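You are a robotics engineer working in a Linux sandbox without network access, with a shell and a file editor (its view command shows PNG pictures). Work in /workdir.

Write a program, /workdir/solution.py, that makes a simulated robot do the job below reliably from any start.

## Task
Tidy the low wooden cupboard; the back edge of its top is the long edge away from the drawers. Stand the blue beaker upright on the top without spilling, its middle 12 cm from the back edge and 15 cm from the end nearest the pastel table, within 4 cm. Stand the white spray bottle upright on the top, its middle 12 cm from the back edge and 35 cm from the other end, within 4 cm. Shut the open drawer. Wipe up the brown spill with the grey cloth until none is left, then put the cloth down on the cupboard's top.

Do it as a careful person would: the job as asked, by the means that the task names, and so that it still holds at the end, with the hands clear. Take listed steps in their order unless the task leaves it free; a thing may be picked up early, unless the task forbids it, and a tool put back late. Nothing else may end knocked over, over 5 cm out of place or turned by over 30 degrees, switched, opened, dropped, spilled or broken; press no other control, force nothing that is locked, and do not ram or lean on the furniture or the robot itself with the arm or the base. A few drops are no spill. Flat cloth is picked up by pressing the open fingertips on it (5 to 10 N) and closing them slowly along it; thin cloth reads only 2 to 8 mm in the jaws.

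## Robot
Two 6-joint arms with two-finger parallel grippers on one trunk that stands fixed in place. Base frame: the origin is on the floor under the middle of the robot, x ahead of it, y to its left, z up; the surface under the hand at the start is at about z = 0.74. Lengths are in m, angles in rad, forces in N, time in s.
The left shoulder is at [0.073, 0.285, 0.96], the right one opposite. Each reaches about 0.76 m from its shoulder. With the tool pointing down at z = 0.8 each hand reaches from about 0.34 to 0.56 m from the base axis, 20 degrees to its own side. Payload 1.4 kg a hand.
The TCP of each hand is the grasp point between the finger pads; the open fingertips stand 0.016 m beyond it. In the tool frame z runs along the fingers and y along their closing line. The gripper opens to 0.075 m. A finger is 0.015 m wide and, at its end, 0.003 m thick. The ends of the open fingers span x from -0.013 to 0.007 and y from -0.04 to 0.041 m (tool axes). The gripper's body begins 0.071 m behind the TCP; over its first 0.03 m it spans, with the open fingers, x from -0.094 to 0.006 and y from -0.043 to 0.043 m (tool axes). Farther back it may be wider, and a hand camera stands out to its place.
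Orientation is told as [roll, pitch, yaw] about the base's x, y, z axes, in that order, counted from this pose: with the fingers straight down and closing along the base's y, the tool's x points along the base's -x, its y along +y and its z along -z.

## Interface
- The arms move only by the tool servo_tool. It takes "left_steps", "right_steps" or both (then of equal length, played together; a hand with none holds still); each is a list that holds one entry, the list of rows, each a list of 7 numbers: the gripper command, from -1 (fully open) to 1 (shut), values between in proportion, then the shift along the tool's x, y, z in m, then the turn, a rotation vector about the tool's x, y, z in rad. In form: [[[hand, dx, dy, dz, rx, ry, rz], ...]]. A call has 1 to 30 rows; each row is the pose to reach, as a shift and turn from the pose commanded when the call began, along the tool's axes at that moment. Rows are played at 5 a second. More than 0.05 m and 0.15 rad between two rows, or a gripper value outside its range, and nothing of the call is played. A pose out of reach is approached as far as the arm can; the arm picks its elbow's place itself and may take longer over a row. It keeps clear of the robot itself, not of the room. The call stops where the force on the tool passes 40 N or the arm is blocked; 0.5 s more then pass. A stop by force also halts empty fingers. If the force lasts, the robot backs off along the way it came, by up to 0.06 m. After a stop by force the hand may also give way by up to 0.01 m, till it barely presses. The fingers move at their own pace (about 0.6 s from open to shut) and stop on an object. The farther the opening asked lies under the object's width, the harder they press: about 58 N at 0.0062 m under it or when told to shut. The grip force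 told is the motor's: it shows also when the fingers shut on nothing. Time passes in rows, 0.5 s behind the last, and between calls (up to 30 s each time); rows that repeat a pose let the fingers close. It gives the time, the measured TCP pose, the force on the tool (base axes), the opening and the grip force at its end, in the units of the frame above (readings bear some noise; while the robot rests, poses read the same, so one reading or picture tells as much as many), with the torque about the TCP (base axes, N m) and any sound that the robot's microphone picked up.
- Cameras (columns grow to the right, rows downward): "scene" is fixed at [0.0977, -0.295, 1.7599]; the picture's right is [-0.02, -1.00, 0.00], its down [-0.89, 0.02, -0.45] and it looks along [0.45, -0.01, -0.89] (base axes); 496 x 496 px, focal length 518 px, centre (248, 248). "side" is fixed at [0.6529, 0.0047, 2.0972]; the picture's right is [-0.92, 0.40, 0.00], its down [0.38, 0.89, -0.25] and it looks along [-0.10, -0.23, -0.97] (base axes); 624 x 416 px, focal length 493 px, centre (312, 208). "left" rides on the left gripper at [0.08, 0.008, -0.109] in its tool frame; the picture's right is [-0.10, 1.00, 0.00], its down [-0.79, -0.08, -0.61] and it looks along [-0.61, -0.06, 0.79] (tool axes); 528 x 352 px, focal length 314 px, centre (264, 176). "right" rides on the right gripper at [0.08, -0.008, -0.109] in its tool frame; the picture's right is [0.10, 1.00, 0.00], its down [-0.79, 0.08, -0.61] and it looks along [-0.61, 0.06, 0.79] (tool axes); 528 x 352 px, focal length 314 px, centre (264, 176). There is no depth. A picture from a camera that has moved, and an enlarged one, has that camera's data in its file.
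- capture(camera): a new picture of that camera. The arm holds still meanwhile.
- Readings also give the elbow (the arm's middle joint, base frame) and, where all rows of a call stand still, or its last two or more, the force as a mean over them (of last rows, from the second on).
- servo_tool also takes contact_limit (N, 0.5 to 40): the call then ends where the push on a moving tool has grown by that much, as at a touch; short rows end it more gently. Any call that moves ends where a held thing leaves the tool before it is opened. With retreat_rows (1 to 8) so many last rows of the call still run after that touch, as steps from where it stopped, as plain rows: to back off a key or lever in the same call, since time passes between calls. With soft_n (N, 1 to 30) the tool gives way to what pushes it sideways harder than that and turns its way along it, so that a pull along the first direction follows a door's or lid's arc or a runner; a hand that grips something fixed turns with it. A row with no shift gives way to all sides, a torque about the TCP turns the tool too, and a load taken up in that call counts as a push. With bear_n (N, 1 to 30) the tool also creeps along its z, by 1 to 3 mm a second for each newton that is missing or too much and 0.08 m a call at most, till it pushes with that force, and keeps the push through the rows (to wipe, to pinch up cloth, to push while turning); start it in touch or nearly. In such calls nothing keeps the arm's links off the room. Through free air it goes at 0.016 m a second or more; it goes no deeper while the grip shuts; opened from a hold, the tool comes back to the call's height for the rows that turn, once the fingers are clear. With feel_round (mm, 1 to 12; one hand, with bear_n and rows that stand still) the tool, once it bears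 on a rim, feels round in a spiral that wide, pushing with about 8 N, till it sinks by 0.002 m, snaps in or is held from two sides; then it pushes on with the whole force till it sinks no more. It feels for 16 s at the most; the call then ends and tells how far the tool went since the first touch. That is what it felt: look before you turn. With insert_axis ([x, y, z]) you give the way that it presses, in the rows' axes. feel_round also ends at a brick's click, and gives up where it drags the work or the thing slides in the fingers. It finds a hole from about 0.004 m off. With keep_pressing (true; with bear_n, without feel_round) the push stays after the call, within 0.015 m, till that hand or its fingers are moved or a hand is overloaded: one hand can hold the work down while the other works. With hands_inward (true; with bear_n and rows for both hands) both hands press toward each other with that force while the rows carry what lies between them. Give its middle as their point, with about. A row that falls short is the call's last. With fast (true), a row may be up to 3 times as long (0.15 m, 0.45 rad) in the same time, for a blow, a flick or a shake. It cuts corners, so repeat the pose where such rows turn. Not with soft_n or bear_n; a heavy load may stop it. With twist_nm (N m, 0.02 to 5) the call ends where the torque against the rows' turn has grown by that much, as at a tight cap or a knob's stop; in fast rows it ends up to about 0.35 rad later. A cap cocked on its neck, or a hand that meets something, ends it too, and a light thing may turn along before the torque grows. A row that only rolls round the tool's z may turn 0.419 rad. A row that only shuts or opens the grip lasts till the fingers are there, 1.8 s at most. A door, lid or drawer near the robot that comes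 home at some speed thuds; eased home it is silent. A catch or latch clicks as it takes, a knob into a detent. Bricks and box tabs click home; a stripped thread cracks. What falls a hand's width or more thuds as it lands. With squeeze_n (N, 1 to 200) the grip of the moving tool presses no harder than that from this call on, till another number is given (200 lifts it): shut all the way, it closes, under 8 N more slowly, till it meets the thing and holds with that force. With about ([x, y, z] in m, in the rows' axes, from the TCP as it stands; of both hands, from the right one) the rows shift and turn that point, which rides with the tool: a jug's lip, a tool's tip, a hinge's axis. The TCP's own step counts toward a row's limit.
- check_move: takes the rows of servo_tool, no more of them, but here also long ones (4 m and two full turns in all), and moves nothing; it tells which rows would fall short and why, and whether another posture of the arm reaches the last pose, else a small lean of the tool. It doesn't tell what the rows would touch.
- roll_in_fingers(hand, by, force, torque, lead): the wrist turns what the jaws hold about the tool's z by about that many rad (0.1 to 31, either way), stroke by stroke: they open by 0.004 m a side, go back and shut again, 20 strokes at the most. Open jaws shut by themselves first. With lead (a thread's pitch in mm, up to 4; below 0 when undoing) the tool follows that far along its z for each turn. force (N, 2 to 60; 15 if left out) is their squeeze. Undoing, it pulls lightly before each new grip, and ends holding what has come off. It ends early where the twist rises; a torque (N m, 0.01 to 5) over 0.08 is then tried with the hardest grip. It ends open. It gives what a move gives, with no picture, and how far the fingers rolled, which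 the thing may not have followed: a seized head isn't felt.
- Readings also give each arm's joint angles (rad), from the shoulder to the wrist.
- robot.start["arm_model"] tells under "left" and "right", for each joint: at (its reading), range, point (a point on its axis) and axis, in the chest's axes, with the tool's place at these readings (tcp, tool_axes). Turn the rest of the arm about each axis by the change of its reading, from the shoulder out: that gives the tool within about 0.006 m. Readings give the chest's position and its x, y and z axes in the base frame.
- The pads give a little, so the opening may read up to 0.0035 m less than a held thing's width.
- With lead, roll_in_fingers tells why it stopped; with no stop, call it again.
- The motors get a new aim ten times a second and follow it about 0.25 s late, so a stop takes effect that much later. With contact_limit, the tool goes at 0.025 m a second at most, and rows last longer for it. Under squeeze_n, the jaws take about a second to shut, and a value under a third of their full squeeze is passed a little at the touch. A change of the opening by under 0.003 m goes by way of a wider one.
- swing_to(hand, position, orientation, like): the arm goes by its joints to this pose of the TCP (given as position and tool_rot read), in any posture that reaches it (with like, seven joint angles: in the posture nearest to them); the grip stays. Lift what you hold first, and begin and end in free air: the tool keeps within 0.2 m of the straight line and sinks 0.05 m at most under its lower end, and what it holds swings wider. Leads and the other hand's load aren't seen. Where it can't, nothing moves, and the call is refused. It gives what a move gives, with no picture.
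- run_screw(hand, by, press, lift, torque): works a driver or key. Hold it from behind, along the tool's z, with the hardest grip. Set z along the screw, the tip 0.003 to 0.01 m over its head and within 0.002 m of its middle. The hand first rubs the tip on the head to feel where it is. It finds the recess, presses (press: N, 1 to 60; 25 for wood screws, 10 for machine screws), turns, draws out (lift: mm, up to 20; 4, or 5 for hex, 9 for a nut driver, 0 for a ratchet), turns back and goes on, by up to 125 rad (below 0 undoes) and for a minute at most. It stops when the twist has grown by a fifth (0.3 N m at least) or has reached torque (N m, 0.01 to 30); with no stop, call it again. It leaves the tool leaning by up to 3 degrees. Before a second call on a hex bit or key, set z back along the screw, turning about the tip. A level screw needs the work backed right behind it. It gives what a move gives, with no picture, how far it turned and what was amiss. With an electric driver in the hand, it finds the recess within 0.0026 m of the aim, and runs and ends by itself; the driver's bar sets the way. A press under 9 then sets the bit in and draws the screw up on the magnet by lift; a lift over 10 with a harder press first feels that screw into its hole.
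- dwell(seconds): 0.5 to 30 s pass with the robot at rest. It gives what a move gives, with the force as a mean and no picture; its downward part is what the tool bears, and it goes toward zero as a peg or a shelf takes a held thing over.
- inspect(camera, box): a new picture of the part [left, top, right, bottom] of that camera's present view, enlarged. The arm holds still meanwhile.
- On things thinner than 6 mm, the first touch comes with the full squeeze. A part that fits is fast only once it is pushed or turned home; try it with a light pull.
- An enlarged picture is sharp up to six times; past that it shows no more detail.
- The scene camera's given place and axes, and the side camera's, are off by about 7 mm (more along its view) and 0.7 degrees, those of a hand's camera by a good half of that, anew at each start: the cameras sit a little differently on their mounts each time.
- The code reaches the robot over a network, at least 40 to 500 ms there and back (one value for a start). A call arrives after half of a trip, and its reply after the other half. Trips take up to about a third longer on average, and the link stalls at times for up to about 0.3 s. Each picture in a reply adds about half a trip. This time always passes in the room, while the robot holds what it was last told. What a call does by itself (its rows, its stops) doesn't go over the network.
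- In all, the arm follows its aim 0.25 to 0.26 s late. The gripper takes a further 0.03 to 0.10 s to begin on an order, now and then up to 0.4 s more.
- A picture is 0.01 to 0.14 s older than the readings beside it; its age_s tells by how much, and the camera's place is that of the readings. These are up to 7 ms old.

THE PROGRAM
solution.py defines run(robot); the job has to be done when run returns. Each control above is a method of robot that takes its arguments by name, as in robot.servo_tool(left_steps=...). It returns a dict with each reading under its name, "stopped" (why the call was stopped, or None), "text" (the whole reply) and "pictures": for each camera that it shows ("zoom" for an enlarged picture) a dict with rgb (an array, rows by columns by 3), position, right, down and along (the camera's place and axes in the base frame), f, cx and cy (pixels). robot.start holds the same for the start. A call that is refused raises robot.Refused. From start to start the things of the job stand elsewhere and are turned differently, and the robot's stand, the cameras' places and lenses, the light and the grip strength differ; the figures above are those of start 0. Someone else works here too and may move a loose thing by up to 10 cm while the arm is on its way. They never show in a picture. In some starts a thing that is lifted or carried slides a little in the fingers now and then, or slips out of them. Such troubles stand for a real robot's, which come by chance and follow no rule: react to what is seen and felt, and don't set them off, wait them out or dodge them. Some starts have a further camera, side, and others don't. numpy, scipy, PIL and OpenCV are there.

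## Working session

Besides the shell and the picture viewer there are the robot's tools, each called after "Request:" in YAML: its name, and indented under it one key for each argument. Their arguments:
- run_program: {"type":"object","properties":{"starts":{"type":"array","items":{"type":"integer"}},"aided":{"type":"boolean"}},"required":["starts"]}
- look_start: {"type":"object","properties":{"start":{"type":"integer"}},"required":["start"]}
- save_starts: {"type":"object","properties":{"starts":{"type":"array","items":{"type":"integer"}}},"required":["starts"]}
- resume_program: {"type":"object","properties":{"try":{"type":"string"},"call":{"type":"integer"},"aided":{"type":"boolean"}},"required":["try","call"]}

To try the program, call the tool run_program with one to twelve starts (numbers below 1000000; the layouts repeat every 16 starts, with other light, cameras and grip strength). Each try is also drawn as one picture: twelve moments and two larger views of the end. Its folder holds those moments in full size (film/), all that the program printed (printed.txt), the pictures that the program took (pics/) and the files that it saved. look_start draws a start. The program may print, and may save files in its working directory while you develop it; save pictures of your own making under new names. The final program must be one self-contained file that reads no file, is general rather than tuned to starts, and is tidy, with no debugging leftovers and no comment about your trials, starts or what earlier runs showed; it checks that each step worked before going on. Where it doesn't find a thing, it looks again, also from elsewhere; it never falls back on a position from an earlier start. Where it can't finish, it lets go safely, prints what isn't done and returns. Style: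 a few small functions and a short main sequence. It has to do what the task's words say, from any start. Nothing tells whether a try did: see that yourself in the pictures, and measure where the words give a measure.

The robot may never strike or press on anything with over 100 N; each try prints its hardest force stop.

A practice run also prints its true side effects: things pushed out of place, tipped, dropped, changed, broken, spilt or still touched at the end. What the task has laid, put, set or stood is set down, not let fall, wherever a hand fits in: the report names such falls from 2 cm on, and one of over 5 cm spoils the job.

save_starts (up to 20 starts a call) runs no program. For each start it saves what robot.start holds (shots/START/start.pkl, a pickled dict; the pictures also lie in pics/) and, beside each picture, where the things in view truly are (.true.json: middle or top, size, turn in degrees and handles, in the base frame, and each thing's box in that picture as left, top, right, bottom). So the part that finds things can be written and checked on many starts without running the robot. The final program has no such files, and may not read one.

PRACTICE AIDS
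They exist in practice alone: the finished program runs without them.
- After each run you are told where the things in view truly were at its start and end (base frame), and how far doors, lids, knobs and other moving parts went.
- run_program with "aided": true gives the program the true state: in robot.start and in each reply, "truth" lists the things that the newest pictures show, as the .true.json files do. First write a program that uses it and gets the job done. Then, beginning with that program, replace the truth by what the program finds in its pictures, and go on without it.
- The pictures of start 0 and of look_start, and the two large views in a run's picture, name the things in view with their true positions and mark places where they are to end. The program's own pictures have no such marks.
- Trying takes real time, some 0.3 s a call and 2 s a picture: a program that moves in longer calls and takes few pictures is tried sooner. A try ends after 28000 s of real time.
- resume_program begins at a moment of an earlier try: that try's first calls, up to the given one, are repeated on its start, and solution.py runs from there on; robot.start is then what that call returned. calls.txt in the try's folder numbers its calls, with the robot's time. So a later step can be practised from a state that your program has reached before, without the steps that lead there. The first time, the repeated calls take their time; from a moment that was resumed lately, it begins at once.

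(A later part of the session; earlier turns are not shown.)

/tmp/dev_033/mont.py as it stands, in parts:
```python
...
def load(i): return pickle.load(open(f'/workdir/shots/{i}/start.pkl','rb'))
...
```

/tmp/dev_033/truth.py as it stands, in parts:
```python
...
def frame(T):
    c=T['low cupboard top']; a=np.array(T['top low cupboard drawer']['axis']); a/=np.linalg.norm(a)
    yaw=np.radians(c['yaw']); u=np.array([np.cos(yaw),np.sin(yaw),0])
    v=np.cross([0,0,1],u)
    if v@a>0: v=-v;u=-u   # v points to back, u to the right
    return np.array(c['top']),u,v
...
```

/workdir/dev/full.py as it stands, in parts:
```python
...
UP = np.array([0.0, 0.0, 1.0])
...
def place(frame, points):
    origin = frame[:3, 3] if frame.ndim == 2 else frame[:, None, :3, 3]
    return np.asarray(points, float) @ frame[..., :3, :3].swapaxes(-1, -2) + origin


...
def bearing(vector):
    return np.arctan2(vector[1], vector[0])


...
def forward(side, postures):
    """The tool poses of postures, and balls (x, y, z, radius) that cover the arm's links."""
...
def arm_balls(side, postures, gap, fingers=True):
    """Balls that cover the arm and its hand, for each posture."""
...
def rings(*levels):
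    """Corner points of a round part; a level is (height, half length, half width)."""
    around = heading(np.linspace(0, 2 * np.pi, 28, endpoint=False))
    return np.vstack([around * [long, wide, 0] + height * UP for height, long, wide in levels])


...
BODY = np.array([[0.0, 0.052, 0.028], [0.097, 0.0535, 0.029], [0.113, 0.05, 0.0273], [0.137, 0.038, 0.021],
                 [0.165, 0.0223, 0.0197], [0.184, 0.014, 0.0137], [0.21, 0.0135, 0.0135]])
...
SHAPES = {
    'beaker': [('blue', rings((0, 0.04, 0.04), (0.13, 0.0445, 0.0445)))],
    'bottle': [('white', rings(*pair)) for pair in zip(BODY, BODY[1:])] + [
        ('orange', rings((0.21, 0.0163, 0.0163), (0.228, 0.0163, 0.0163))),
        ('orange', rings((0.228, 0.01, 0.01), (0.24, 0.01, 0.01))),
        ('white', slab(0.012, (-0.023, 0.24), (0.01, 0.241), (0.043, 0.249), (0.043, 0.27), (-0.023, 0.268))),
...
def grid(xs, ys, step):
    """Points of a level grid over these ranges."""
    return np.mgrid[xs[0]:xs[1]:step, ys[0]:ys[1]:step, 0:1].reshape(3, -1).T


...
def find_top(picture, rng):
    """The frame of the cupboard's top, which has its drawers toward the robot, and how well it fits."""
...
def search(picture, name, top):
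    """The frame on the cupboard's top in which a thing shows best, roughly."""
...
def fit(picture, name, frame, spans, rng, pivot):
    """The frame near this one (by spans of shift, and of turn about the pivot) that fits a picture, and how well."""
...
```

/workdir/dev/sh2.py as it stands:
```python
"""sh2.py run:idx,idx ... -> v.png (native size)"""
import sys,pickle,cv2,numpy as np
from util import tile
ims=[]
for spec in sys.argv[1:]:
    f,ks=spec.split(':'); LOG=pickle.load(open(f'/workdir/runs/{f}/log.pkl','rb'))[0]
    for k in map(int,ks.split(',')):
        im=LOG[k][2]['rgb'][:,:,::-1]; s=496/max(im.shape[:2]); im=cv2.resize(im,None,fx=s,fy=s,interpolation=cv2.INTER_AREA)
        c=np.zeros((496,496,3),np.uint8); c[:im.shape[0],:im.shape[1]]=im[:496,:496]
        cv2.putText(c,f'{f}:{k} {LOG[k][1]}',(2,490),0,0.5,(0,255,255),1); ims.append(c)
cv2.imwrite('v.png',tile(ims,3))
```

View /workdir/dev/v.png

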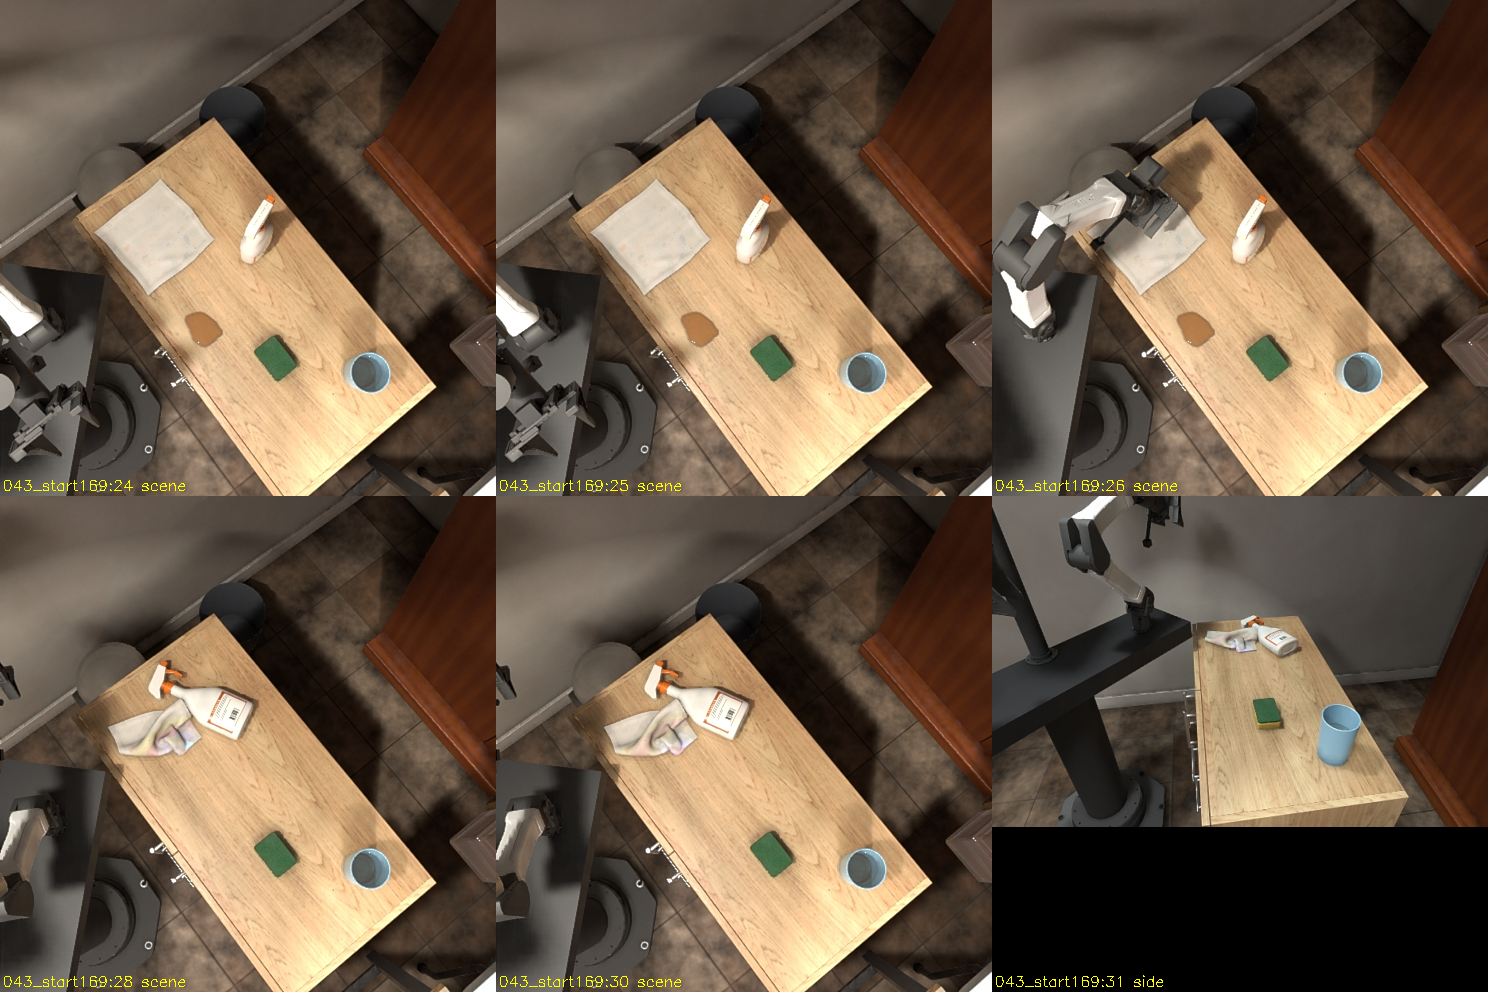

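View /workdir/runs/043_start169/film/05_327s.png

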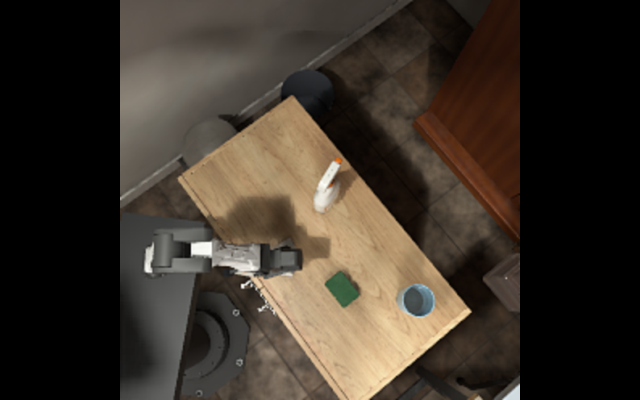

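```bash
cd /workdir; sed -n 1,246p dev/p3_see.py | head -120; grep -n "" runs/043_start169/calls.txt | sed -n 100,170p | cut -c1-150
```

```text
# ---------------------------------------------------------------- seeing
# A thing's shape is a list of convex parts (colour, corner points); the bottle's nozzle points along its x.

def rings(*levels):
    """Corner points of a round part; a level is (height, half length, half width)."""
    around = heading(np.linspace(0, 2 * np.pi, 28, endpoint=False))
    return np.vstack([around * [long, wide, 0] + height * UP for height, long, wide in levels])


def slab(half, *profile):
    return np.array([[x, y, z] for x, z in profile for y in (-half, half)])


BODY = np.array([[0.0, 0.052, 0.028], [0.097, 0.0535, 0.029], [0.113, 0.05, 0.0273], [0.137, 0.038, 0.021],
                 [0.165, 0.0223, 0.0197], [0.184, 0.014, 0.0137], [0.21, 0.0135, 0.0135]])
TRIGGER = slab(0.006, (0.037, 0.202), (0.044, 0.202), (0.0465, 0.221), (0.04, 0.245), (0.032, 0.245))
HEEL = slab(0.012, (-0.041, 0.232), (-0.031, 0.226), (-0.018, 0.24), (-0.023, 0.268), (-0.033, 0.262))
SHAPES = {
    'beaker': [('blue', rings((0, 0.04, 0.04), (0.13, 0.0445, 0.0445)))],
    'bottle': [('white', rings(*pair)) for pair in zip(BODY, BODY[1:])] + [
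        ('orange', rings((0.21, 0.0163, 0.0163), (0.228, 0.0163, 0.0163))),
        ('orange', rings((0.228, 0.01, 0.01), (0.24, 0.01, 0.01))),
        ('white', slab(0.012, (-0.023, 0.24), (0.01, 0.241), (0.043, 0.249), (0.043, 0.27), (-0.023, 0.268))),
        ('orange', slab(0.008, (0.043, 0.25), (0.0575, 0.25), (0.0575, 0.266), (0.043, 0.266))),
        ('orange', TRIGGER), ('white', HEEL)],
    'sponge': [('green', slab(0.03, (-0.045, 0.008), (0.045, 0.008), (0.045, 0.03), (-0.045, 0.03)))]}
YAWS = {'beaker': [0.0], 'bottle': np.arange(16) * np.pi / 8, 'sponge': np.arange(8) * np.pi / 8}
CELL = 0.0015
FLAT = np.moveaxis(np.mgrid[-END:END:CELL, FRONT + 0.01:BACK:CELL, 0:1][..., 0], 0, -1)    # points all over the top


def bounds(name):
    points = np.vstack([points for _, points in SHAPES[name]])
    return points.min(0), points.max(0)


def grid(xs, ys, step):
    """Points of a level grid over these ranges."""
    return np.mgrid[xs[0]:xs[1]:step, ys[0]:ys[1]:step, 0:1].reshape(3, -1).T


def project(picture, points):
    seen = np.asarray(points) - picture['position']
    depth = np.maximum(seen @ picture['along'], 0.01)
    return np.stack([picture['cx'] - 0.5 + picture['f'] * (seen @ picture['right']) / depth,
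                     picture['cy'] - 0.5 + picture['f'] * (seen @ picture['down']) / depth], -1)


def sample(picture, image, points):
    """An image's values where rows of points show in the picture; nan outside it."""
    return cv2.remap(image, np.float32(project(picture, points)), None, cv2.INTER_LINEAR, borderValue=[np.nan] * 3)


def blur(image, pixels):
    return cv2.GaussianBlur(image, (0, 0), pixels)


def ramp(values, low, high):
    return np.clip((values - low) / (high - low), 0, 1)


def logs(picture):
    return np.log(blur(np.float32(picture['rgb']), 0.8) + 8)


def colours(picture):
    """For each colour, how much every pixel looks like it, from 0 to 1."""
    red, green, blue = logs(picture).transpose(2, 0, 1)
    lit = ramp(green, 3.2, 3.9)
    return {'wood': np.exp(-((red - green - 0.16) / 0.13) ** 4 - ((green - blue - 0.26) / 0.17) ** 4) * ramp(green, 3.9, 4.8),
            'blue': ramp(blue - red, -0.05, 0.25) * ramp(blue - green, -0.3, -0.12) * lit,
            'green': ramp(green - np.maximum(red, blue), 0.05, 0.25) * lit,
            'orange': ramp(red - blue, 0.5, 1.3) * ramp(red, 4.0, 4.9),
            'white': ramp(blue - np.abs(red - blue - 0.06), 3.9, 5.4)}


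def outline(picture, shape, frame, spacing):
    """The colour edges that a thing shows: for each colour, points and their outward directions in its frame."""
    canvas, hulls = np.full(picture['rgb'].shape[:2], -1, np.float32), {}
    eye = local(frame, picture['position'])
    for part in np.argsort([-np.linalg.norm(points.mean(0) - eye) for _, points in shape]):
        pixels = np.int32(16 * project(picture, place(frame, shape[part][1])))
        hulls[part] = cv2.convexHull(pixels, returnPoints=False)[:, 0]
        cv2.fillConvexPoly(canvas, pixels[hulls[part]], int(part), shift=4)
    names, edges = np.array([colour for colour, _ in shape] + ['']), {}
    pixel = np.linalg.norm(eye) / picture['f']
    for part, hull in hulls.items():
        loop = shape[part][1][np.append(hull, hull[0])]
        length = np.append(0, np.cumsum(np.linalg.norm(np.diff(loop, axis=0), axis=1)))
        marks = np.arange(0, length[-1], spacing)
        points, ahead = (np.column_stack([np.interp(marks + lead, length, axis) for axis in loop.T]) for lead in (0, 1e-5))
        out = np.cross(ahead - points, points - eye)
        out /= np.linalg.norm(out, axis=1, keepdims=True)
        sides = place(frame, [points - 2 * pixel * out, points + 2 * pixel * out])
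        x, y = np.int32(project(picture, sides) + 0.5).transpose(2, 0, 1)
        inner, outer = np.int32(canvas[np.clip(y, 0, canvas.shape[0] - 1), np.clip(x, 0, canvas.shape[1] - 1)])
        within = ((x > 8) & (y > 8) & (x < canvas.shape[1] - 8) & (y < canvas.shape[0] - 8)).all(0)
        shown = within & (inner == part) & (names[outer] != names[part])
        edges.setdefault(shape[part][0], []).extend(np.stack([points, out], 1)[shown])
    return {colour: np.array(pairs) for colour, pairs in edges.items() if pairs}


def contrast(picture, maps, edges, frames, rim):
    """For each frame, how much more the colours show a rim's width inside the edges than outside them.

    White in shade can be darker than what lies behind it, so its edges count either way."""
    total = np.zeros(len(frames))
    for colour, pairs in edges.items():
        inner, outer = (sample(picture, maps[colour], place(frames, pairs[:, 0] + side * pairs[:, 1])) for side in (-rim, rim))
        step = np.nan_to_num(inner - outer)
        total += (np.maximum(step, -0.8 * step) if colour == 'white' else step).sum(1)
    return total / max(sum(map(len, edges.values())), 30)


def softened(picture, maps, point, rim):
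    pixels = 0.7 * rim * picture['f'] / np.linalg.norm(point - picture['position'])
    return {colour: blur(image, pixels) for colour, image in maps.items()}

100:100 262.1 s servo_tool
101:101 263.2 s servo_tool
102:102 264.3 s servo_tool
103:103 276.0 s servo_tool
104:104 276.9 s servo_tool
105:105 280.4 s servo_tool
106:106 281.3 s servo_tool
107:107 282.6 s servo_tool
108:108 283.7 s servo_tool
109:109 284.8 s servo_tool
110:110 286.9 s servo_tool
111:111 288.0 s servo_tool
112:112 289.3 s servo_tool
113:113 290.4 s servo_tool
114:114 292.7 s servo_tool
115:115 293.8 s servo_tool
116:116 295.3 s servo_tool
117:117 296.2 s servo_tool
118:118 298.3 s servo_tool
119:119 299.4 s servo_tool
120:120 300.7 s servo_tool
121:121 301.8 s servo_tool
122:122 304.1 s servo_tool
123:123 305.2 s servo_tool
124:124 306.7 s servo_tool
125:125 307.6 s servo_tool
126:126 309.7 s servo_tool
127:127 310.8 s servo_tool
128:128 312.9 s servo_tool
129:129 314.0 s servo_tool
130:130 315.4 s servo_tool
131:131 316.3 s servo_tool
132:132 318.4 s servo_tool
133:133 319.5 s servo_tool
134:134 321.0 s servo_tool
135:135 322.0 s servo_tool
136:136 323.9 s servo_tool
137:137 325.0 s servo_tool
138:138 326.1 s servo_tool
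139:139 327.0 s servo_tool
140:140 329.1 s servo_tool
141:141 330.2 s servo_tool
142:142 331.7 s servo_tool
143:143 332.6 s servo_tool
144:144 334.5 s servo_tool
145:145 335.6 s servo_tool
146:146 336.9 s servo_tool
147:147 337.8 s servo_tool
148:148 340.0 s servo_tool
149:149 341.3 s servo_tool
150:150 344.8 s servo_tool
151:151 346.3 s servo_tool
152:152 347.2 s servo_tool
153:153 348.5 s servo_tool
154:154 350.0 s servo_tool
155:155 354.1 s servo_tool
156:156 354.3 s inspect
157:157 354.6 s capture
158:158 355.0 s capture
159:159 356.7 s capture
160:160 361.7 s capture
161:161 372.3 s servo_tool
162:162 372.5 s capture
163:163 375.5 s servo_tool
164:164 385.1 s servo_tool
165:165 385.3 s capture
166:166 387.9 s servo_tool
167:167 396.5 s servo_tool
168:168 396.7 s capture
169:169 399.1 s servo_tool
170:170 405.1 s capture
```

```bash
cd /workdir/dev; export OMP_NUM_THREADS=1; cat t_plan.py | head -30; cat util.py | head -40; cat p0*.py 2>/dev/null | head -40; cat build.sh
```

```text
import sys,time,os
exec(open('full.py').read()); exec(open('dbg.py').read())
from truth import truth
from util import load
src=open('vis.py').read(); exec(src[src.index('np.set_print'):])
say=lambda *a:print('  ',*a) if (a[0].startswith('plan') and not any(isinstance(x,float) and x<-0.3 for x in a)) else None
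class R: pass
what=sys.argv[1]
for i in map(int,sys.argv[2:]):
    r=R(); r.start=dict(load(i)); T=truth(i)
    for side,g in (('left',-1),('right',1)):
        q=(0,*FOLDED); r.start[side+'_joint angles']=[-1.2,q[1],0,q[2],q[3],np.pi/2,0]
    cell=Cell(r); cell.top=topof(T); cell.things=true_frames(T); cell.drawer=0.1; print(i); t=time.time()
    for n in GRASPS:
        if n in what: [plan_carry(a,n,cell.things[n]) for a in cell.arms]
        cell.things[n]=shifted(cell.things[n],place(cell.top,GRASPS[n].goal)-cell.things[n][:3,3])
    if 'push' in what: [plan_push(a) for a in cell.arms]
    cell.cloth_place=np.array([-.278,-.085,0]); cell.drawer=0
    for mid,rad in (((-.278,-.085,0),0.11),((-0.035,-0.17,0),0.055),((0.05,-0.17,0),0.055),((0.04,-0.07,0),0.07)):
      if 'wipe' in what: [plan_wipe(a,np.array(mid),rad,np.array([(-.08,-.185,0),(.045,-.185,0),(.045,-.075,0),(-.08,-.075,0)])) for a in cell.arms]
    print('   t',round(time.time()-t,1))
import pickle,json,numpy as np,cv2
from truth import truth,frame
np.set_printoptions(precision=4,suppress=True,linewidth=200)
def load(i): return pickle.load(open(f'/workdir/shots/{i}/start.pkl','rb'))
def loadpic(f):
    p={k:(np.array(v) if isinstance(v,list) else v) for k,v in json.load(open(f[:-4]+'.json')).items()}
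    p['rgb']=cv2.imread(f)[:,:,::-1].copy(); return p
def proj(p,X):
    c=np.asarray(X,float)-p['position']; z=c@p['along']
    return np.stack([p['cx']+p['f']*(c@p['right'])/z,p['cy']+p['f']*(c@p['down'])/z],-1)
def ray(p,xy):
    xy=np.asarray(xy,float)
    return p['along']+((xy[...,0:1]-p['cx'])*p['right']+(xy[...,1:2]-p['cy'])*p['down'])/p['f']
def rect(p,o,a,b,ra,rb,res,grid=0.05):
    A=np.arange(ra[0],ra[1],res);B=np.arange(rb[1],rb[0],-res)
    X=np.array(o)+A[None,:,None]*np.array(a)+B[:,None,None]*np.array(b)
    m=(proj(p,X)-0.5).astype(np.float32)
    im=cv2.remap(np.ascontiguousarray(p['rgb'][:,:,::-1]),m[...,0],m[...,1],cv2.INTER_CUBIC)
    if grid:
        ov=im.copy()
        for g in np.arange(np.ceil(ra[0]/grid),ra[1]/grid):
            x=int(round((g*grid-ra[0])/res)); cv2.line(ov,(x,0),(x,im.shape[0]),(0,255,0),1)
            if g%2==0: cv2.putText(im,f'{g*grid:.2f}',(x-12,10),0,0.35,(0,255,255),1);cv2.putText(ov,f'{g*grid:.2f}',(x-12,10),0,0.35,(0,255,255),1)
        for g in np.arange(np.ceil(rb[0]/grid),rb[1]/grid):
            y=int(round((rb[1]-g*grid)/res)); cv2.line(ov,(0,y),(im.shape[1],y),(0,255,0),1)
            if g%2==0: cv2.putText(im,f'{g*grid:.2f}',(0,y+3),0,0.35,(0,255,255),1);cv2.putText(ov,f'{g*grid:.2f}',(0,y+3),0,0.35,(0,255,255),1)
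        im=cv2.addWeighted(im,0.75,ov,0.25,0)
    return im
def tile(ims,n):
    ims=list(ims)
    H=max(i.shape[0] for i in ims);W=max(i.shape[1] for i in ims)
    ims=[np.pad(i,((0,H-i.shape[0]),(0,W-i.shape[1]),(0,0))) for i in ims]
    while len(ims)%n: ims.append(ims[0]*0)
    return np.vstack([np.hstack(ims[k:k+n]) for k in range(0,len(ims),n)])
cd /workdir/dev
cat p1_model.py p2_arm.py p3_see.py p4_look.py p5_steps.py > full.py
if [ "$1" = final ]; then grep -v '#DBG' full.py | cat -s > /dev/null; python - <<'PY'
import re
s=''.join(l for l in open('full.py') if '#DBG' not in l)
s=re.sub(r'\n{4,}','\n\n\n',s)
open('../solution.py','w').write(s)
PY
else cat full.py dbg.py $1 > ../solution.py; fi
```

```bash
cd /workdir/dev; export OMP_NUM_THREADS=1; cat dbg.py; cat > t_hit.py <<'E'
import sys,pickle
exec(open('full.py').read()); exec(open('dbg.py').read())
np.set_printoptions(precision=3,suppress=True,linewidth=200)
say=lambda *a:None
run,k0=sys.argv[1],int(sys.argv[2]); a,b=int(sys.argv[3]),int(sys.argv[4])
LOG,MOVES=pickle.load(open(f'/workdir/runs/{run}/log.pkl','rb'))
class R: pass
r=R(); r.start=LOG[k0][3] if isinstance(LOG[k0][3],dict) else None
rng=np.random.default_rng(0)
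pic=LOG[k0][2]
top,m=find_top(pic,rng)
rough=search(pic,'bottle',top); frame,match=fit(pic,'bottle',rough,(0.015,0.015,0,0,0,0.3),rng,rough[:3,3])
print(frame[:3,3],np.degrees(bearing(frame[:3,0])),match,len(MOVES))
pts=np.vstack([p for _,p in SHAPES['bottle']]); 
pts=np.vstack([pts]+[rings((h,*[np.interp(h,BODY[:,0],BODY[:,k]) for k in (1,2)])) for h in np.arange(0,0.2,0.01)])
P=place(frame,pts)
def near(side,q,gap):
    B=arm_balls(side,q,gap)
    d=np.linalg.norm(B[:,:,None,:3]-P,axis=-1)-B[:,:,None,3]
    i=np.unravel_index(d.argmin(),d.shape); return round(d.min(),3),i[0],i[1],pts[i[2]]
for n,(side,before,rows,goal,post,_,F,M,st) in enumerate(MOVES):
    if a<=n<b: print(n,side,len(rows),forward(side,post)[0][0,:3,3],'meas',near(side,post,0.005),'cmd',near(side,np.vstack([before,rows]),0.005))
E
grep -c "^    [lr] " ../runs/043_start169/trace.txt; grep "^    [lr] " ../runs/043_start169/trace.txt | grep -n "t 327.0\|t 354.1"
```

```text
import pickle  #DBG
np.set_printoptions(precision=4, suppress=True, linewidth=250)  #DBG
LOG, MOVES, TRUE = [], [], {}  #DBG
def say(*a): print(*a, file=open('trace.txt', 'a'))  #DBG
def dump(): pickle.dump((LOG, MOVES), open('log.pkl', 'wb'))  #DBG
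def note(cell, cam, pic, r):  #DBG
    tr = r.get('truth', [])  #DBG
    LOG.append((str(len(LOG)), cam, pic, {a.side: a.tool for a in cell.arms}, tr))  #DBG
    say('PIC', len(LOG) - 1, cam, [(t['name'][-6:], t['centre'], t.get('tilt'), t.get('now')) for t in tr if t['name'] in ('water beaker', 'cleaning spray', 'top low cupboard drawer', 'sponge', 'dusting rag')])  #DBG
184
112:    l 1 t 327.0 [0.3538, 0.3312, 0.7623] err [18. -5.  1.] F [6.3, -3.8, 7.8] gap 0.0044 q [ 0.14  0.44  2.23  0.3  -0.   -0.25] lag [ -4. -31. -33. -82. -33.  -5.]   
128:    l 15 t 354.1 [0.0008, 0.5466, 1.1534] err [-2. -1.  6.] F [-0.2, 1.1, -0.5] gap 0.0746 q [ 1.82 -0.76  2.    0.74 -0.02 -0.  ] lag [ 22.  -7.  -5. -10. -21.  -0.]   
```

```bash
cd /workdir/dev; export OMP_NUM_THREADS=1; python t_hit.py 043_start169 24 86 128
```

```text
[0.487 0.578 0.74 ] 66.39053955856818 0.28434239634946934 184
86 left 8 [0.35  0.382 0.763] meas (np.float64(0.096), np.int64(0), np.int64(24), array([-0.053,  0.   ,  0.097])) cmd (np.float64(0.106), np.int64(6), np.int64(24), array([-0.053,  0.   ,  0.097]))
87 left 2 [0.333 0.387 0.763] meas (np.float64(0.103), np.int64(0), np.int64(24), array([-0.052,  0.006,  0.097])) cmd (np.float64(0.11), np.int64(0), np.int64(24), array([-0.052,  0.006,  0.09 ]))
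88 left 4 [0.339 0.39  0.763] meas (np.float64(0.089), np.int64(0), np.int64(24), array([-0.052,  0.006,  0.097])) cmd (np.float64(0.072), np.int64(4), np.int64(24), array([-0.052,  0.006,  0.097]))
89 left 1 [0.341 0.393 0.763] meas (np.float64(0.081), np.int64(0), np.int64(10), array([-0.041, -0.012,  0.232])) cmd (np.float64(0.055), np.int64(1), np.int64(24), array([-0.052,  0.006,  0.097]))
90 left 7 [0.417 0.329 0.762] meas (np.float64(0.13), np.int64(0), np.int64(24), array([-0.052, -0.006,  0.097])) cmd (np.float64(0.055), np.int64(0), np.int64(24), array([-0.052,  0.006,  0.097]))
91 left 2 [0.435 0.314 0.762] meas (np.float64(0.146), np.int64(0), np.int64(24), array([-0.052, -0.006,  0.097])) cmd (np.float64(0.15), np.int64(0), np.int64(24), array([-0.052, -0.006,  0.09 ]))
92 left 3 [0.435 0.322 0.763] meas (np.float64(0.133), np.int64(0), np.int64(24), array([-0.052, -0.006,  0.097])) cmd (np.float64(0.126), np.int64(3), np.int64(24), array([-0.048, -0.013,  0.09 ]))
93 left 2 [0.451 0.332 0.763] meas (np.float64(0.125), np.int64(0), np.int64(24), array([-0.048, -0.013,  0.097])) cmd (np.float64(0.124), np.int64(2), np.int64(24), array([-0.048, -0.013,  0.09 ]))
94 left 8 [0.388 0.419 0.763] meas (np.float64(0.045), np.int64(0), np.int64(24), array([-0.053,  0.   ,  0.097])) cmd (np.float64(0.056), np.int64(7), np.int64(24), array([-0.053,  0.   ,  0.09 ]))
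95 left 2 [0.369 0.424 0.763] meas (np.float64(0.053), np.int64(0), np.int64(24), array([-0.052,  0.006,  0.097])) cmd (np.float64(0.058), np.int64(0), np.int64(24), array([-0.052,  0.006,  0.09 ]))
96 left 4 [0.375 0.427 0.763] meas (np.float64(0.037), np.int64(0), np.int64(24), array([-0.053,  0.   ,  0.097])) cmd (np.float64(0.021), np.int64(4), np.int64(24), array([-0.053,  0.   ,  0.097]))
97 left 1 [0.379 0.434 0.763] meas (np.float64(0.026), np.int64(0), np.int64(24), array([-0.053,  0.   ,  0.097])) cmd (np.float64(0.004), np.int64(1), np.int64(24), array([-0.053,  0.   ,  0.097]))
98 left 7 [0.461 0.367 0.763] meas (np.float64(0.1), np.int64(0), np.int64(24), array([-0.048, -0.013,  0.097])) cmd (np.float64(0.004), np.int64(0), np.int64(24), array([-0.053,  0.   ,  0.097]))
99 left 2 [0.475 0.353 0.762] meas (np.float64(0.118), np.int64(0), np.int64(24), array([-0.048, -0.013,  0.097])) cmd (np.float64(0.124), np.int64(0), np.int64(24), array([-0.048, -0.013,  0.09 ]))
100 left 7 [0.427 0.291 0.762] meas (np.float64(0.168), np.int64(0), np.int64(24), array([-0.052, -0.006,  0.097])) cmd (np.float64(0.142), np.int64(0), np.int64(24), array([-0.048, -0.013,  0.09 ]))
101 left 2 [0.401 0.275 0.762] meas (np.float64(0.185), np.int64(0), np.int64(24), array([-0.052, -0.006,  0.097])) cmd (np.float64(0.187), np.int64(0), np.int64(24), array([-0.052, -0.006,  0.09 ]))
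102 left 3 [0.396 0.29  0.762] meas (np.float64(0.166), np.int64(0), np.int64(24), array([-0.052, -0.006,  0.097])) cmd (np.float64(0.164), np.int64(3), np.int64(24), array([-0.053,  0.   ,  0.09 ]))
103 left 1 [0.393 0.293 0.762] meas (np.float64(0.163), np.int64(0), np.int64(24), array([-0.052, -0.006,  0.097])) cmd (np.float64(0.164), np.int64(0), np.int64(24), array([-0.053,  0.   ,  0.09 ]))
104 left 7 [0.432 0.348 0.763] meas (np.float64(0.103), np.int64(0), np.int64(24), array([-0.052, -0.006,  0.097])) cmd (np.float64(0.091), np.int64(7), np.int64(24), array([-0.048, -0.013,  0.09 ]))
105 left 2 [0.46  0.373 0.763] meas (np.float64(0.087), np.int64(0), np.int64(24), array([-0.048, -0.013,  0.097])) cmd (np.float64(0.082), np.int64(2), np.int64(21), array([-0.048, -0.013,  0.09 ]))
106 left 4 [0.453 0.374 0.762] meas (np.float64(0.082), np.int64(0), np.int64(24), array([-0.048, -0.013,  0.097])) cmd (np.float64(0.07), np.int64(4), np.int64(24), array([-0.052, -0.006,  0.08 ]))
107 left 1 [0.442 0.39  0.763] meas (np.float64(0.065), np.int64(0), np.int64(24), array([-0.048, -0.013,  0.097])) cmd (np.float64(0.055), np.int64(1), np.int64(24), array([-0.052, -0.006,  0.09 ]))
108 left 6 [0.388 0.325 0.762] meas (np.float64(0.138), np.int64(0), np.int64(24), array([-0.053,  0.   ,  0.097])) cmd (np.float64(0.055), np.int64(0), np.int64(24), array([-0.052, -0.006,  0.09 ]))
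109 left 2 [0.367 0.311 0.762] meas (np.float64(0.157), np.int64(0), np.int64(24), array([-0.053,  0.   ,  0.097])) cmd (np.float64(0.161), np.int64(0), np.int64(24), array([-0.053,  0.   ,  0.09 ]))
110 left 2 [0.362 0.326 0.762] meas (np.float64(0.14), np.int64(0), np.int64(24), array([-0.053,  0.   ,  0.097])) cmd (np.float64(0.145), np.int64(2), np.int64(24), array([-0.053,  0.   ,  0.09 ]))
111 left 1 [0.354 0.331 0.762] meas (np.float64(0.138), np.int64(0), np.int64(24), array([-0.053,  0.   ,  0.097])) cmd (np.float64(0.145), np.int64(0), np.int64(24), array([-0.053,  0.   ,  0.09 ]))
112 left 7 [0.391 0.381 0.763] meas (np.float64(0.069), np.int64(0), np.int64(24), array([-0.052, -0.006,  0.097])) cmd (np.float64(0.05), np.int64(7), np.int64(24), array([-0.052, -0.006,  0.097]))
113 left 2 [0.426 0.409 0.764] meas (np.float64(0.042), np.int64(0), np.int64(24), array([-0.048, -0.013,  0.097])) cmd (np.float64(0.037), np.int64(2), np.int64(24), array([-0.042, -0.018,  0.09 ]))
114 left 4 [0.417 0.412 0.763] meas (np.float64(0.041), np.int64(0), np.int64(24), array([-0.052, -0.006,  0.097])) cmd (np.float64(0.031), np.int64(2), np.int64(24), array([-0.052, -0.006,  0.09 ]))
115 left 1 [0.406 0.425 0.763] meas (np.float64(0.031), np.int64(0), np.int64(24), array([-0.053,  0.   ,  0.097])) cmd (np.float64(0.036), np.int64(1), np.int64(24), array([-0.053,  0.   ,  0.09 ]))
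116 left 6 [0.35  0.363 0.762] meas (np.float64(0.117), np.int64(0), np.int64(24), array([-0.053,  0.   ,  0.097])) cmd (np.float64(0.036), np.int64(0), np.int64(24), array([-0.053,  0.   ,  0.09 ]))
117 left 2 [0.332 0.347 0.762] meas (np.float64(0.139), np.int64(0), np.int64(24), array([-0.053,  0.   ,  0.097])) cmd (np.float64(0.147), np.int64(0), np.int64(24), array([-0.053,  0.   ,  0.09 ]))
118 left 3 [0.326 0.362 0.762] meas (np.float64(0.126), np.int64(0), np.int64(24), array([-0.052,  0.006,  0.097])) cmd (np.float64(0.137), np.int64(3), np.int64(24), array([-0.052,  0.006,  0.097]))
119 left 1 [0.32  0.366 0.762] meas (np.float64(0.127), np.int64(0), np.int64(24), array([-0.052,  0.006,  0.097])) cmd (np.float64(0.137), np.int64(0), np.int64(24), array([-0.052,  0.006,  0.097]))
120 left 7 [0.355 0.413 0.764] meas (np.float64(0.053), np.int64(0), np.int64(10), array([-0.041, -0.012,  0.232])) cmd (np.float64(0.021), np.int64(7), np.int64(24), array([-0.053,  0.   ,  0.097]))
121 left 3 [0.392 0.447 0.763] meas (np.float64(0.007), np.int64(0), np.int64(24), array([-0.053,  0.   ,  0.097])) cmd (np.float64(-0.011), np.int64(3), np.int64(24), array([-0.048, -0.013,  0.09 ]))
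122 left 14 [0.239 0.575 0.804] meas (np.float64(0.147), np.int64(0), np.int64(22), array([-0.011,  0.027,  0.113])) cmd (np.float64(-0.02), np.int64(5), np.int64(10), array([-0.041,  0.012,  0.232]))
123 left 4 [0.24  0.579 0.773] meas (np.float64(0.143), np.int64(0), np.int64(22), array([-0.012,  0.028,  0.1  ])) cmd (np.float64(0.141), np.int64(4), np.int64(22), array([-0.012,  0.028,  0.097]))
124 left 1 [0.24  0.578 0.772] meas (np.float64(0.142), np.int64(0), np.int64(22), array([-0.012,  0.028,  0.1  ])) cmd (np.float64(0.14), np.int64(1), np.int64(22), array([-0.012,  0.028,  0.097]))
125 left 1 [0.239 0.579 0.772] meas (np.float64(0.143), np.int64(0), np.int64(22), array([-0.012,  0.028,  0.1  ])) cmd (np.float64(0.14), np.int64(0), np.int64(22), array([-0.012,  0.028,  0.097]))
126 left 4 [0.238 0.575 0.833] meas (np.float64(0.153), np.int64(0), np.int64(22), array([-0.005,  0.019,  0.165])) cmd (np.float64(0.14), np.int64(0), np.int64(22), array([-0.012,  0.028,  0.097]))
127 left 15 [0.    0.547 1.153] meas (np.float64(0.446), np.int64(0), np.int64(16), array([-0.033,  0.012,  0.262])) cmd (np.float64(0.153), np.int64(0), np.int64(22), array([-0.005,  0.019,  0.165]))
```

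```bash
cd /workdir/dev; export OMP_NUM_THREADS=1; grep -n "STEP stand the bottle" ../runs/043_start170/trace.txt | head -2; cut -c1-220 ../runs/043_start170/trace.txt | sed -n 58,102p; python sh2.py 043_start170:14,15,16,17,18,19
```

```text
52:STEP stand the bottle at its place
328:STEP stand the bottle at its place
spot bottle 0.26 [-0.2239  0.1629  0.    ]
spot sponge 0.35 [ 0.1502 -0.0272 -0.    ]
plan bottle left -1.3152 [-0.9    -0.0453  0.0001  1.6809  0.02    0.1542] turn 20 room [-1.2] elbow [0.24 0.24 0.24 0.24 0.24 0.24 0.24 0.24]
plan bottle right 0.0397 [-0.6529  0.122   0.      1.667   0.0162  0.1614] turn 70 room [0.038] elbow [1.56 1.34 0.92 0.92 1.62 1.94 1.93 2.26]
    r 30 t 125.3 [0.6023, -0.3962, 1.028] err [ -62. -102.  117.] F [-3.8, 0.2, -1.9] gap 0.0745 q [ 0.08  0.48  1.77 -0.55 -0.86 -0.37] lag [ 1. -9. -8. 43. -4. 34.]   
    r 15 t 129.1 [0.6649, -0.2901, 0.9202] err [1. 4. 9.] F [-8.8, -1.5, 3.9] gap 0.0745 q [ 0.26  0.99  1.55 -1.13 -1.04 -0.13] lag [  7. -29.  -6.  55. -16.  32.]   
PIC 12 scene []
spot bottle 0.27 [-0.2236  0.1628  0.    ]
PIC 13 right []
sight bottle 0.43 [-0.0009  0.0099 -0.0054] [ 3.  -4.9 -2.7] 
plan bottle right 0.0388 [-0.6551  0.3024  0.      1.6658  0.0162  0.1616] turn 71 room [0.0385] elbow [1.56 1.35 0.93 0.94 1.66 1.92 1.91 2.22]
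    r 1 t 142.1 [0.6645, -0.2851, 0.9149] err [2. 1. 9.] F [-2.1, -2.0, 2.2] gap 0.0745 q [ 0.27  1.    1.55 -1.15 -1.04 -0.13] lag [  0. -22. -14.  53. -15.  30.]   
    r 4 t 143.7 [0.7039, -0.3224, 0.921] err [-1.  5. 10.] F [-9.1, -1.4, 3.4] gap 0.0745 q [ 0.18  1.08  1.35 -1.02 -0.95 -0.11] lag [ 10. -25.   5.  21. -18.  23.]   
    r 1 t 144.8 [0.7055, -0.3259, 0.913] err [0. 1. 2.] F [-2.3, 0.5, 1.0] gap 0.0745 q [ 0.17  1.1   1.35 -1.02 -0.94 -0.11] lag [  9. -26.   3.  34. -20.  35.]   
PIC 14 scene []
spot bottle 0.26 [-0.2238  0.1626 -0.    ]
PIC 15 right []
sight bottle 0.45 [-0.0023 -0.0034 -0.0015] [ 2.7 -4.8 -2.8] 
plan bottle right 0.0388 [-0.6568  0.3569  0.0001  1.6714  0.0163  0.1617] turn 71 room [0.0372] elbow [1.57 1.36 0.95 0.96 1.67 1.89 1.89 2.19]
    r 1 t 159.0 [0.7053, -0.3289, 0.9122] err [2. 1. 3.] F [1.1, 1.6, 0.5] gap 0.0745 q [ 0.17  1.1   1.35 -1.04 -0.94 -0.12] lag [  9. -26.  -6.  44. -17.  34.]   
    r 1 t 160.0 [0.7052, -0.3294, 0.9129] err [2. 1. 3.] F [1.2, 0.7, 1.4] gap 0.0745 q [ 0.17  1.11  1.35 -1.05 -0.94 -0.13] lag [ 10. -26. -14.  51. -15.  41.]   
    r 1 t 161.1 [0.704, -0.3307, 0.9091] err [ 1. -0. -1.] F [6.2, 2.0, -1.2] gap 0.0745 q [ 0.17  1.11  1.35 -1.06 -0.93 -0.14] lag [ 10. -23. -15.  48. -14.  39.]   
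    r 7 t 163.3 [0.7537, -0.3843, 0.9142] err [-3. -2. -3.] F [-8.8, 0.2, 1.1] gap 0.0745 q [ 0.06  1.28  0.97 -0.84 -0.84 -0.13] lag [  9. -25.   8.  14. -19.  23.]   
    r 1 t 164.4 [0.7567, -0.3841, 0.9174] err [ 0. -2.  0.] F [-8.6, 0.2, 1.8] gap 0.0745 q [ 0.06  1.28  0.95 -0.82 -0.83 -0.12] lag [  7. -23.   2.  15. -17.  19.]   
PIC 16 right []
    r 1 t 166.6 [0.7583, -0.3831, 0.9174] err [ 2. -1.  0.] F [-7.6, -0.1, 2.5] gap 0.0548 q [ 0.06  1.28  0.94 -0.8  -0.83 -0.11] lag [  7. -21.  -6.  29. -13.  28.]   
    r 16 t 170.7 [0.7586, -0.3842, 0.92] err [ 2. -2.  3.] F [-2.7, 0.0, 2.6] gap 0.0527 q [ 0.06  1.28  0.94 -0.8  -0.83 -0.1 ] lag [  5. -23. -12.  34. -17.  40.]   
    r 1 t 171.8 [0.7587, -0.3845, 0.9205] err [ 2. -2.  0.] F [1.1, 0.3, 2.0] gap 0.0527 q [ 0.06  1.28  0.94 -0.8  -0.83 -0.1 ] lag [  5. -17. -13.  29. -17.  40.]   
    r 30 t 178.8 [0.6478, -0.4356, 0.9658] err [ 4. -1. 46.] F [-3.9, 1.8, 7.1] gap 0.033 q [-0.36  0.81  1.87 -1.39  0.49  0.04] lag [   9.  -43.  -19. -102.   -9.   12.]   
PIC 17 right []
    r 2 t 180.6 [0.6474, -0.4341, 0.9684] err [-0.  2.  3.] F [-5.1, 2.3, 3.6] gap 0.033 q [-0.36  0.82  1.87 -1.41  0.49  0.04] lag [ 10. -20.   4.  -1. -12.  28.]   
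    r 1 t 181.8 [0.6474, -0.4327, 0.9642] err [-0.  3. -2.] F [-3.5, 1.6, 2.7] gap 0.0573 q [-0.36  0.83  1.87 -1.42  0.5   0.04] lag [ 10. -12.   3.  -6.  -5.  28.]   
    r 6 t 183.5 [0.617, -0.4338, 0.9464] err [36. 10. -0.] F [4.0, -0.4, -3.0] gap 0.0573 q [-0.39  0.82  2.   -1.54  0.53  0.05] lag [  67.   24. -138.  134.  -68.    4.]   
    r 30 t 190.8 [0.5861, -0.556, 1.3052] err [ 349. -438.  158.] F [7.3, -5.9, 5.5] gap 0.075 q [-0.52  0.32  1.23 -0.25  0.39 -0.56] lag [-11.   1.   5. -16.   1. -10.]   
    r 22 t 196.1 [0.2383, -0.1161, 1.1524] err [1. 2. 5.] F [-0.1, 1.0, -1.1] gap 0.075 q [ 0.83 -0.74  1.98  0.75 -0.05  0.02] lag [ 33.  12. -17.  -1. -54.  16.]   
PIC 18 scene []
spot bottle 0.09 [0.0834 0.1757 0.    ]
PIC 19 side []
aligned 0.18 [ 0.  -0.1 -0.7]
spot bottle 0.08 [ 0.419   0.0877 -0.    ]
    r 20 t 216.3 [0.1862, -0.4895, 1.0737] err [ 2. -3. -0.] F [0.3, 1.9, -3.5] gap 0.075 q [-0.97 -0.29  1.7   1.34 -0.02 -0.01] lag [ 16.   7.  -2. -10. -17.  -9.]   
PIC 20 right []
    r 13 t 220.2 [-0.0429, -0.5307, 1.1466] err [ 3.  0. -1.] F [1.2, -2.0, 3.2] gap 0.075 q [-1.98 -0.74  1.99  0.77 -0.01  0.01] lag [ 16.   6. -10.  18. -14.  14.]   
aligned 0.11 [-3.6 -5.  -0.8]
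spot bottle 0.1 [ 0.1381 -0.0543  0.    ]
```

View /workdir/dev/v.png

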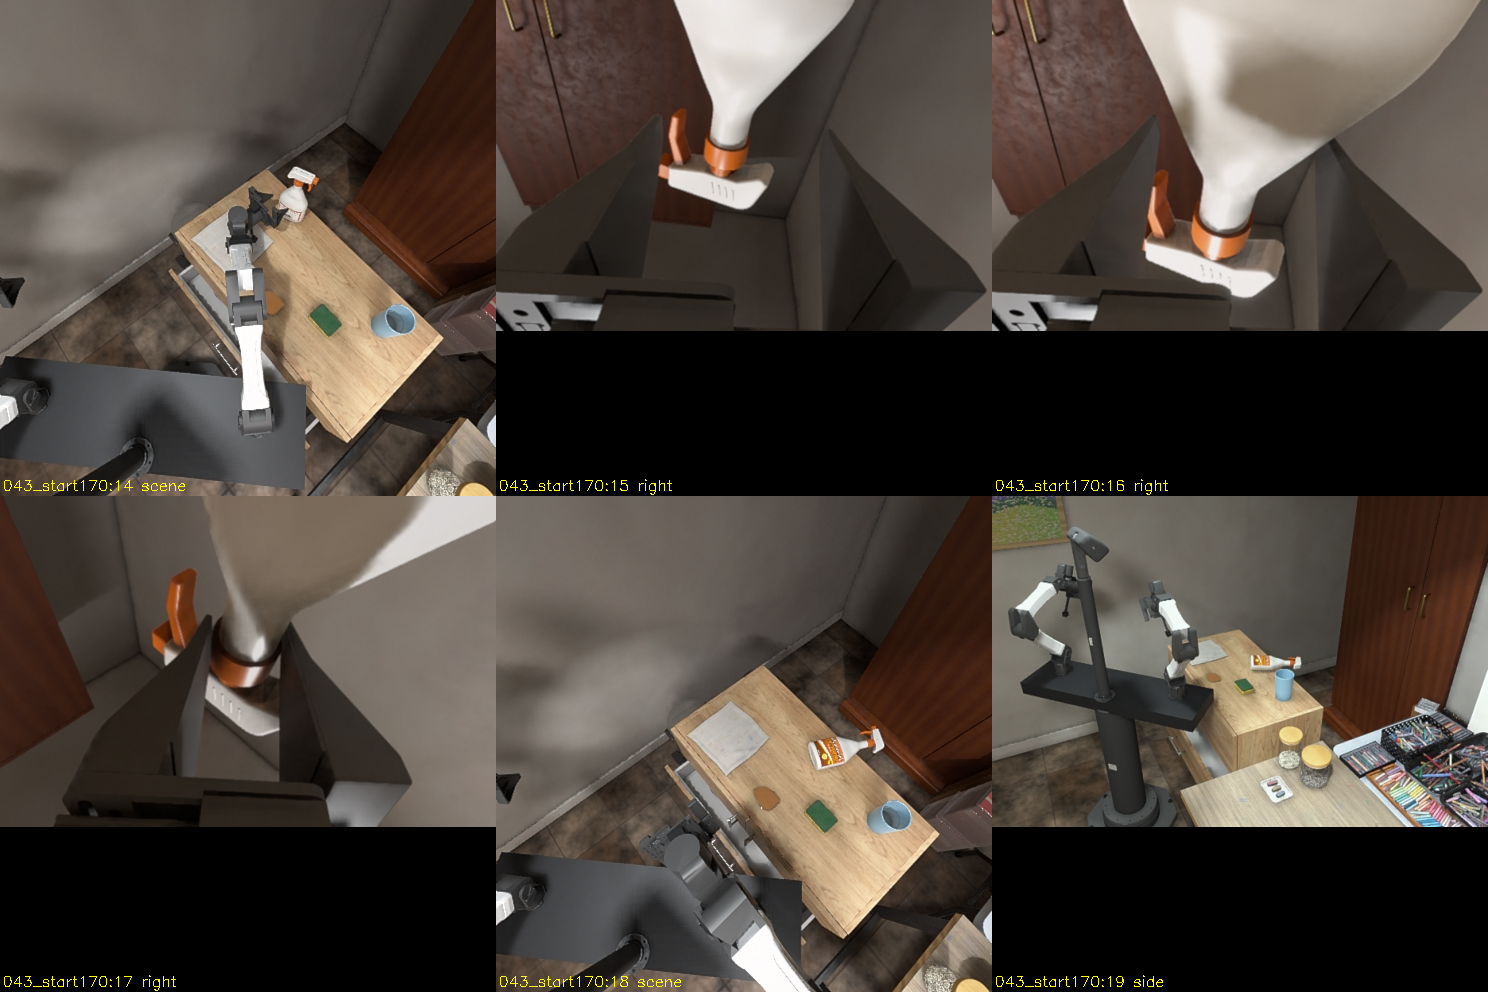

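```bash
cd /workdir/dev; export OMP_NUM_THREADS=1; nproc; ls ../runs | cut -d_ -f1 | uniq -c | tail -14; cat > t_audit.py <<'E'
"""near misses of the arm with the standing things, per phase"""
import sys,pickle,re,os
exec(open('full.py').read()); exec(open('dbg.py').read())
np.set_printoptions(precision=3,suppress=True,linewidth=200)
say=lambda *a:None
def cloud(name):
    pts=np.vstack([p for _,p in SHAPES[name]])
    if name=='bottle': return np.vstack([pts]+[rings((h,*[np.interp(h,BODY[:,0],BODY[:,k]) for k in (1,2)])) for h in np.arange(0,0.2,0.015)])[::2]
    if name=='beaker': return rings(*[(h,0.04+0.035*h,0.04+0.035*h) for h in np.linspace(0,0.13,10)])
    return np.vstack([grid((-.045,.046),(-.03,.031),0.015)+0.03*UP])
CL={n:cloud(n) for n in SHAPES}
def audit(run):
    LOG,MOVES=pickle.load(open(f'/workdir/runs/{run}/log.pkl','rb'))
    rng=np.random.default_rng(0)
    lines=open(f'/workdir/runs/{run}/trace.txt').read().split('\n')
    top=None; fr={}; loc={}; pic=None; m=0; step='start'; worst={}; handling=None
    for l in lines:
        if l.startswith('PIC'):
            k=int(l.split()[1]); pic=LOG[k] if k<len(LOG) else None
        elif l.startswith('STEP'): step=l[5:22]
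        elif l.startswith('spot') and pic and pic[1]=='scene':
            name=l.split()[1]; match=float(l.split()[2]); p=np.array(re.findall(r'-?\d+\.?\d*',l[l.index('['):]),float)
            if top is None: top,_=find_top(pic[2],rng)
            if match<=0.14: fr.pop(name,None) if name!='sponge' and handling!=name else 0; continue
            if name not in fr or np.linalg.norm(p-loc[name])>0.006:
                rough=search(pic[2],name,top); fr[name],_=fit(pic[2],name,rough,(0.015,0.015,0,0,0,0.3),rng,rough[:3,3]); loc[name]=p
        elif re.match(r'plan (beaker|bottle)',l): handling=l.split()[1]
        elif l.startswith('OFF'): handling=None
        elif re.match(r'    [lr] \d+ t',l):
            if m>=len(MOVES): break
            side,before,rows,goal,post,*_=MOVES[m]; m+=1
            gap=float(re.search(r'gap (\S+)',l)[1]); t=float(re.search(r' t (\S+)',l)[1])
            q=np.vstack([before,rows]); q=np.vstack([q,(q[1:]+q[:-1])/2,post]) if not _[-1] else post[None]
            B=arm_balls(side,q,gap)
            for name,f in fr.items():
                if name==handling: continue
                P=place(f,CL[name]); near=np.linalg.norm(B[...,:3]-f[:3,3],axis=-1)<0.45
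                if not near.any(): continue
                b=B[near]; d=(np.linalg.norm(b[:,None,:3]-P,axis=-1).min(1)-b[:,3]); i=d.argmin()
                key=(step,name)
                if d[i]<worst.get(key,(9,))[0]: worst[key]=(round(float(d[i]),3),t,int(np.argwhere(near)[i][1]))
    print(run,'; '.join(f'{k[0][:16]}/{k[1]} {v}' for k,v in worst.items() if v[0]<0.04),flush=True)
from multiprocessing import Pool
with Pool(4) as p: p.map(audit,sys.argv[1:],1)
E
time python t_audit.py $(cd ../runs; ls -d 043_* 042_*)
```

```text
1
      2 030
      8 031
     12 032
     12 033
      6 034
      6 035
      4 036
      2 037
     12 038
      1 039
      1 040
     10 041
      9 042
     12 043
042_start17 
042_start150 wipe up the spil/sponge (0.021, 180.1, 34)
042_start149 
042_start148 
042_start18 
042_start24 
042_start26 
042_start50 
042_start67 
043_start160 stand the bottle/beaker (0.035, 200.7, 38); stand the bottle/sponge (0.028, 200.7, 13); wipe up the spil/sponge (0.014, 384.8, 37)
043_start161 wipe up the spil/bottle (0.034, 320.4, 24)
043_start162 
043_start163 
043_start164 wipe up the spil/bottle (0.036, 451.3, 10)
043_start165 
043_start166 wipe up the spil/bottle (0.038, 356.7, 22); wipe up the spil/sponge (0.015, 352.2, 34)
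043_start168 
043_start170 stand the bottle/sponge (0.015, 190.8, 13); wipe up the spil/sponge (0.03, 683.5, 36)
043_start169 stand the beaker/sponge (0.034, 65.8, 13); wipe up the spil/bottle (-0.016, 344.8, 10); wipe up the spil/sponge (-0.0, 312.9, 37)
043_start173 wipe up the spil/bottle (0.036, 339.7, 22)
043_start175 wipe up the spil/bottle (0.028, 367.1, 10)
real	2m54.770s
user	5m30.382s
sys	0m3.427s
```

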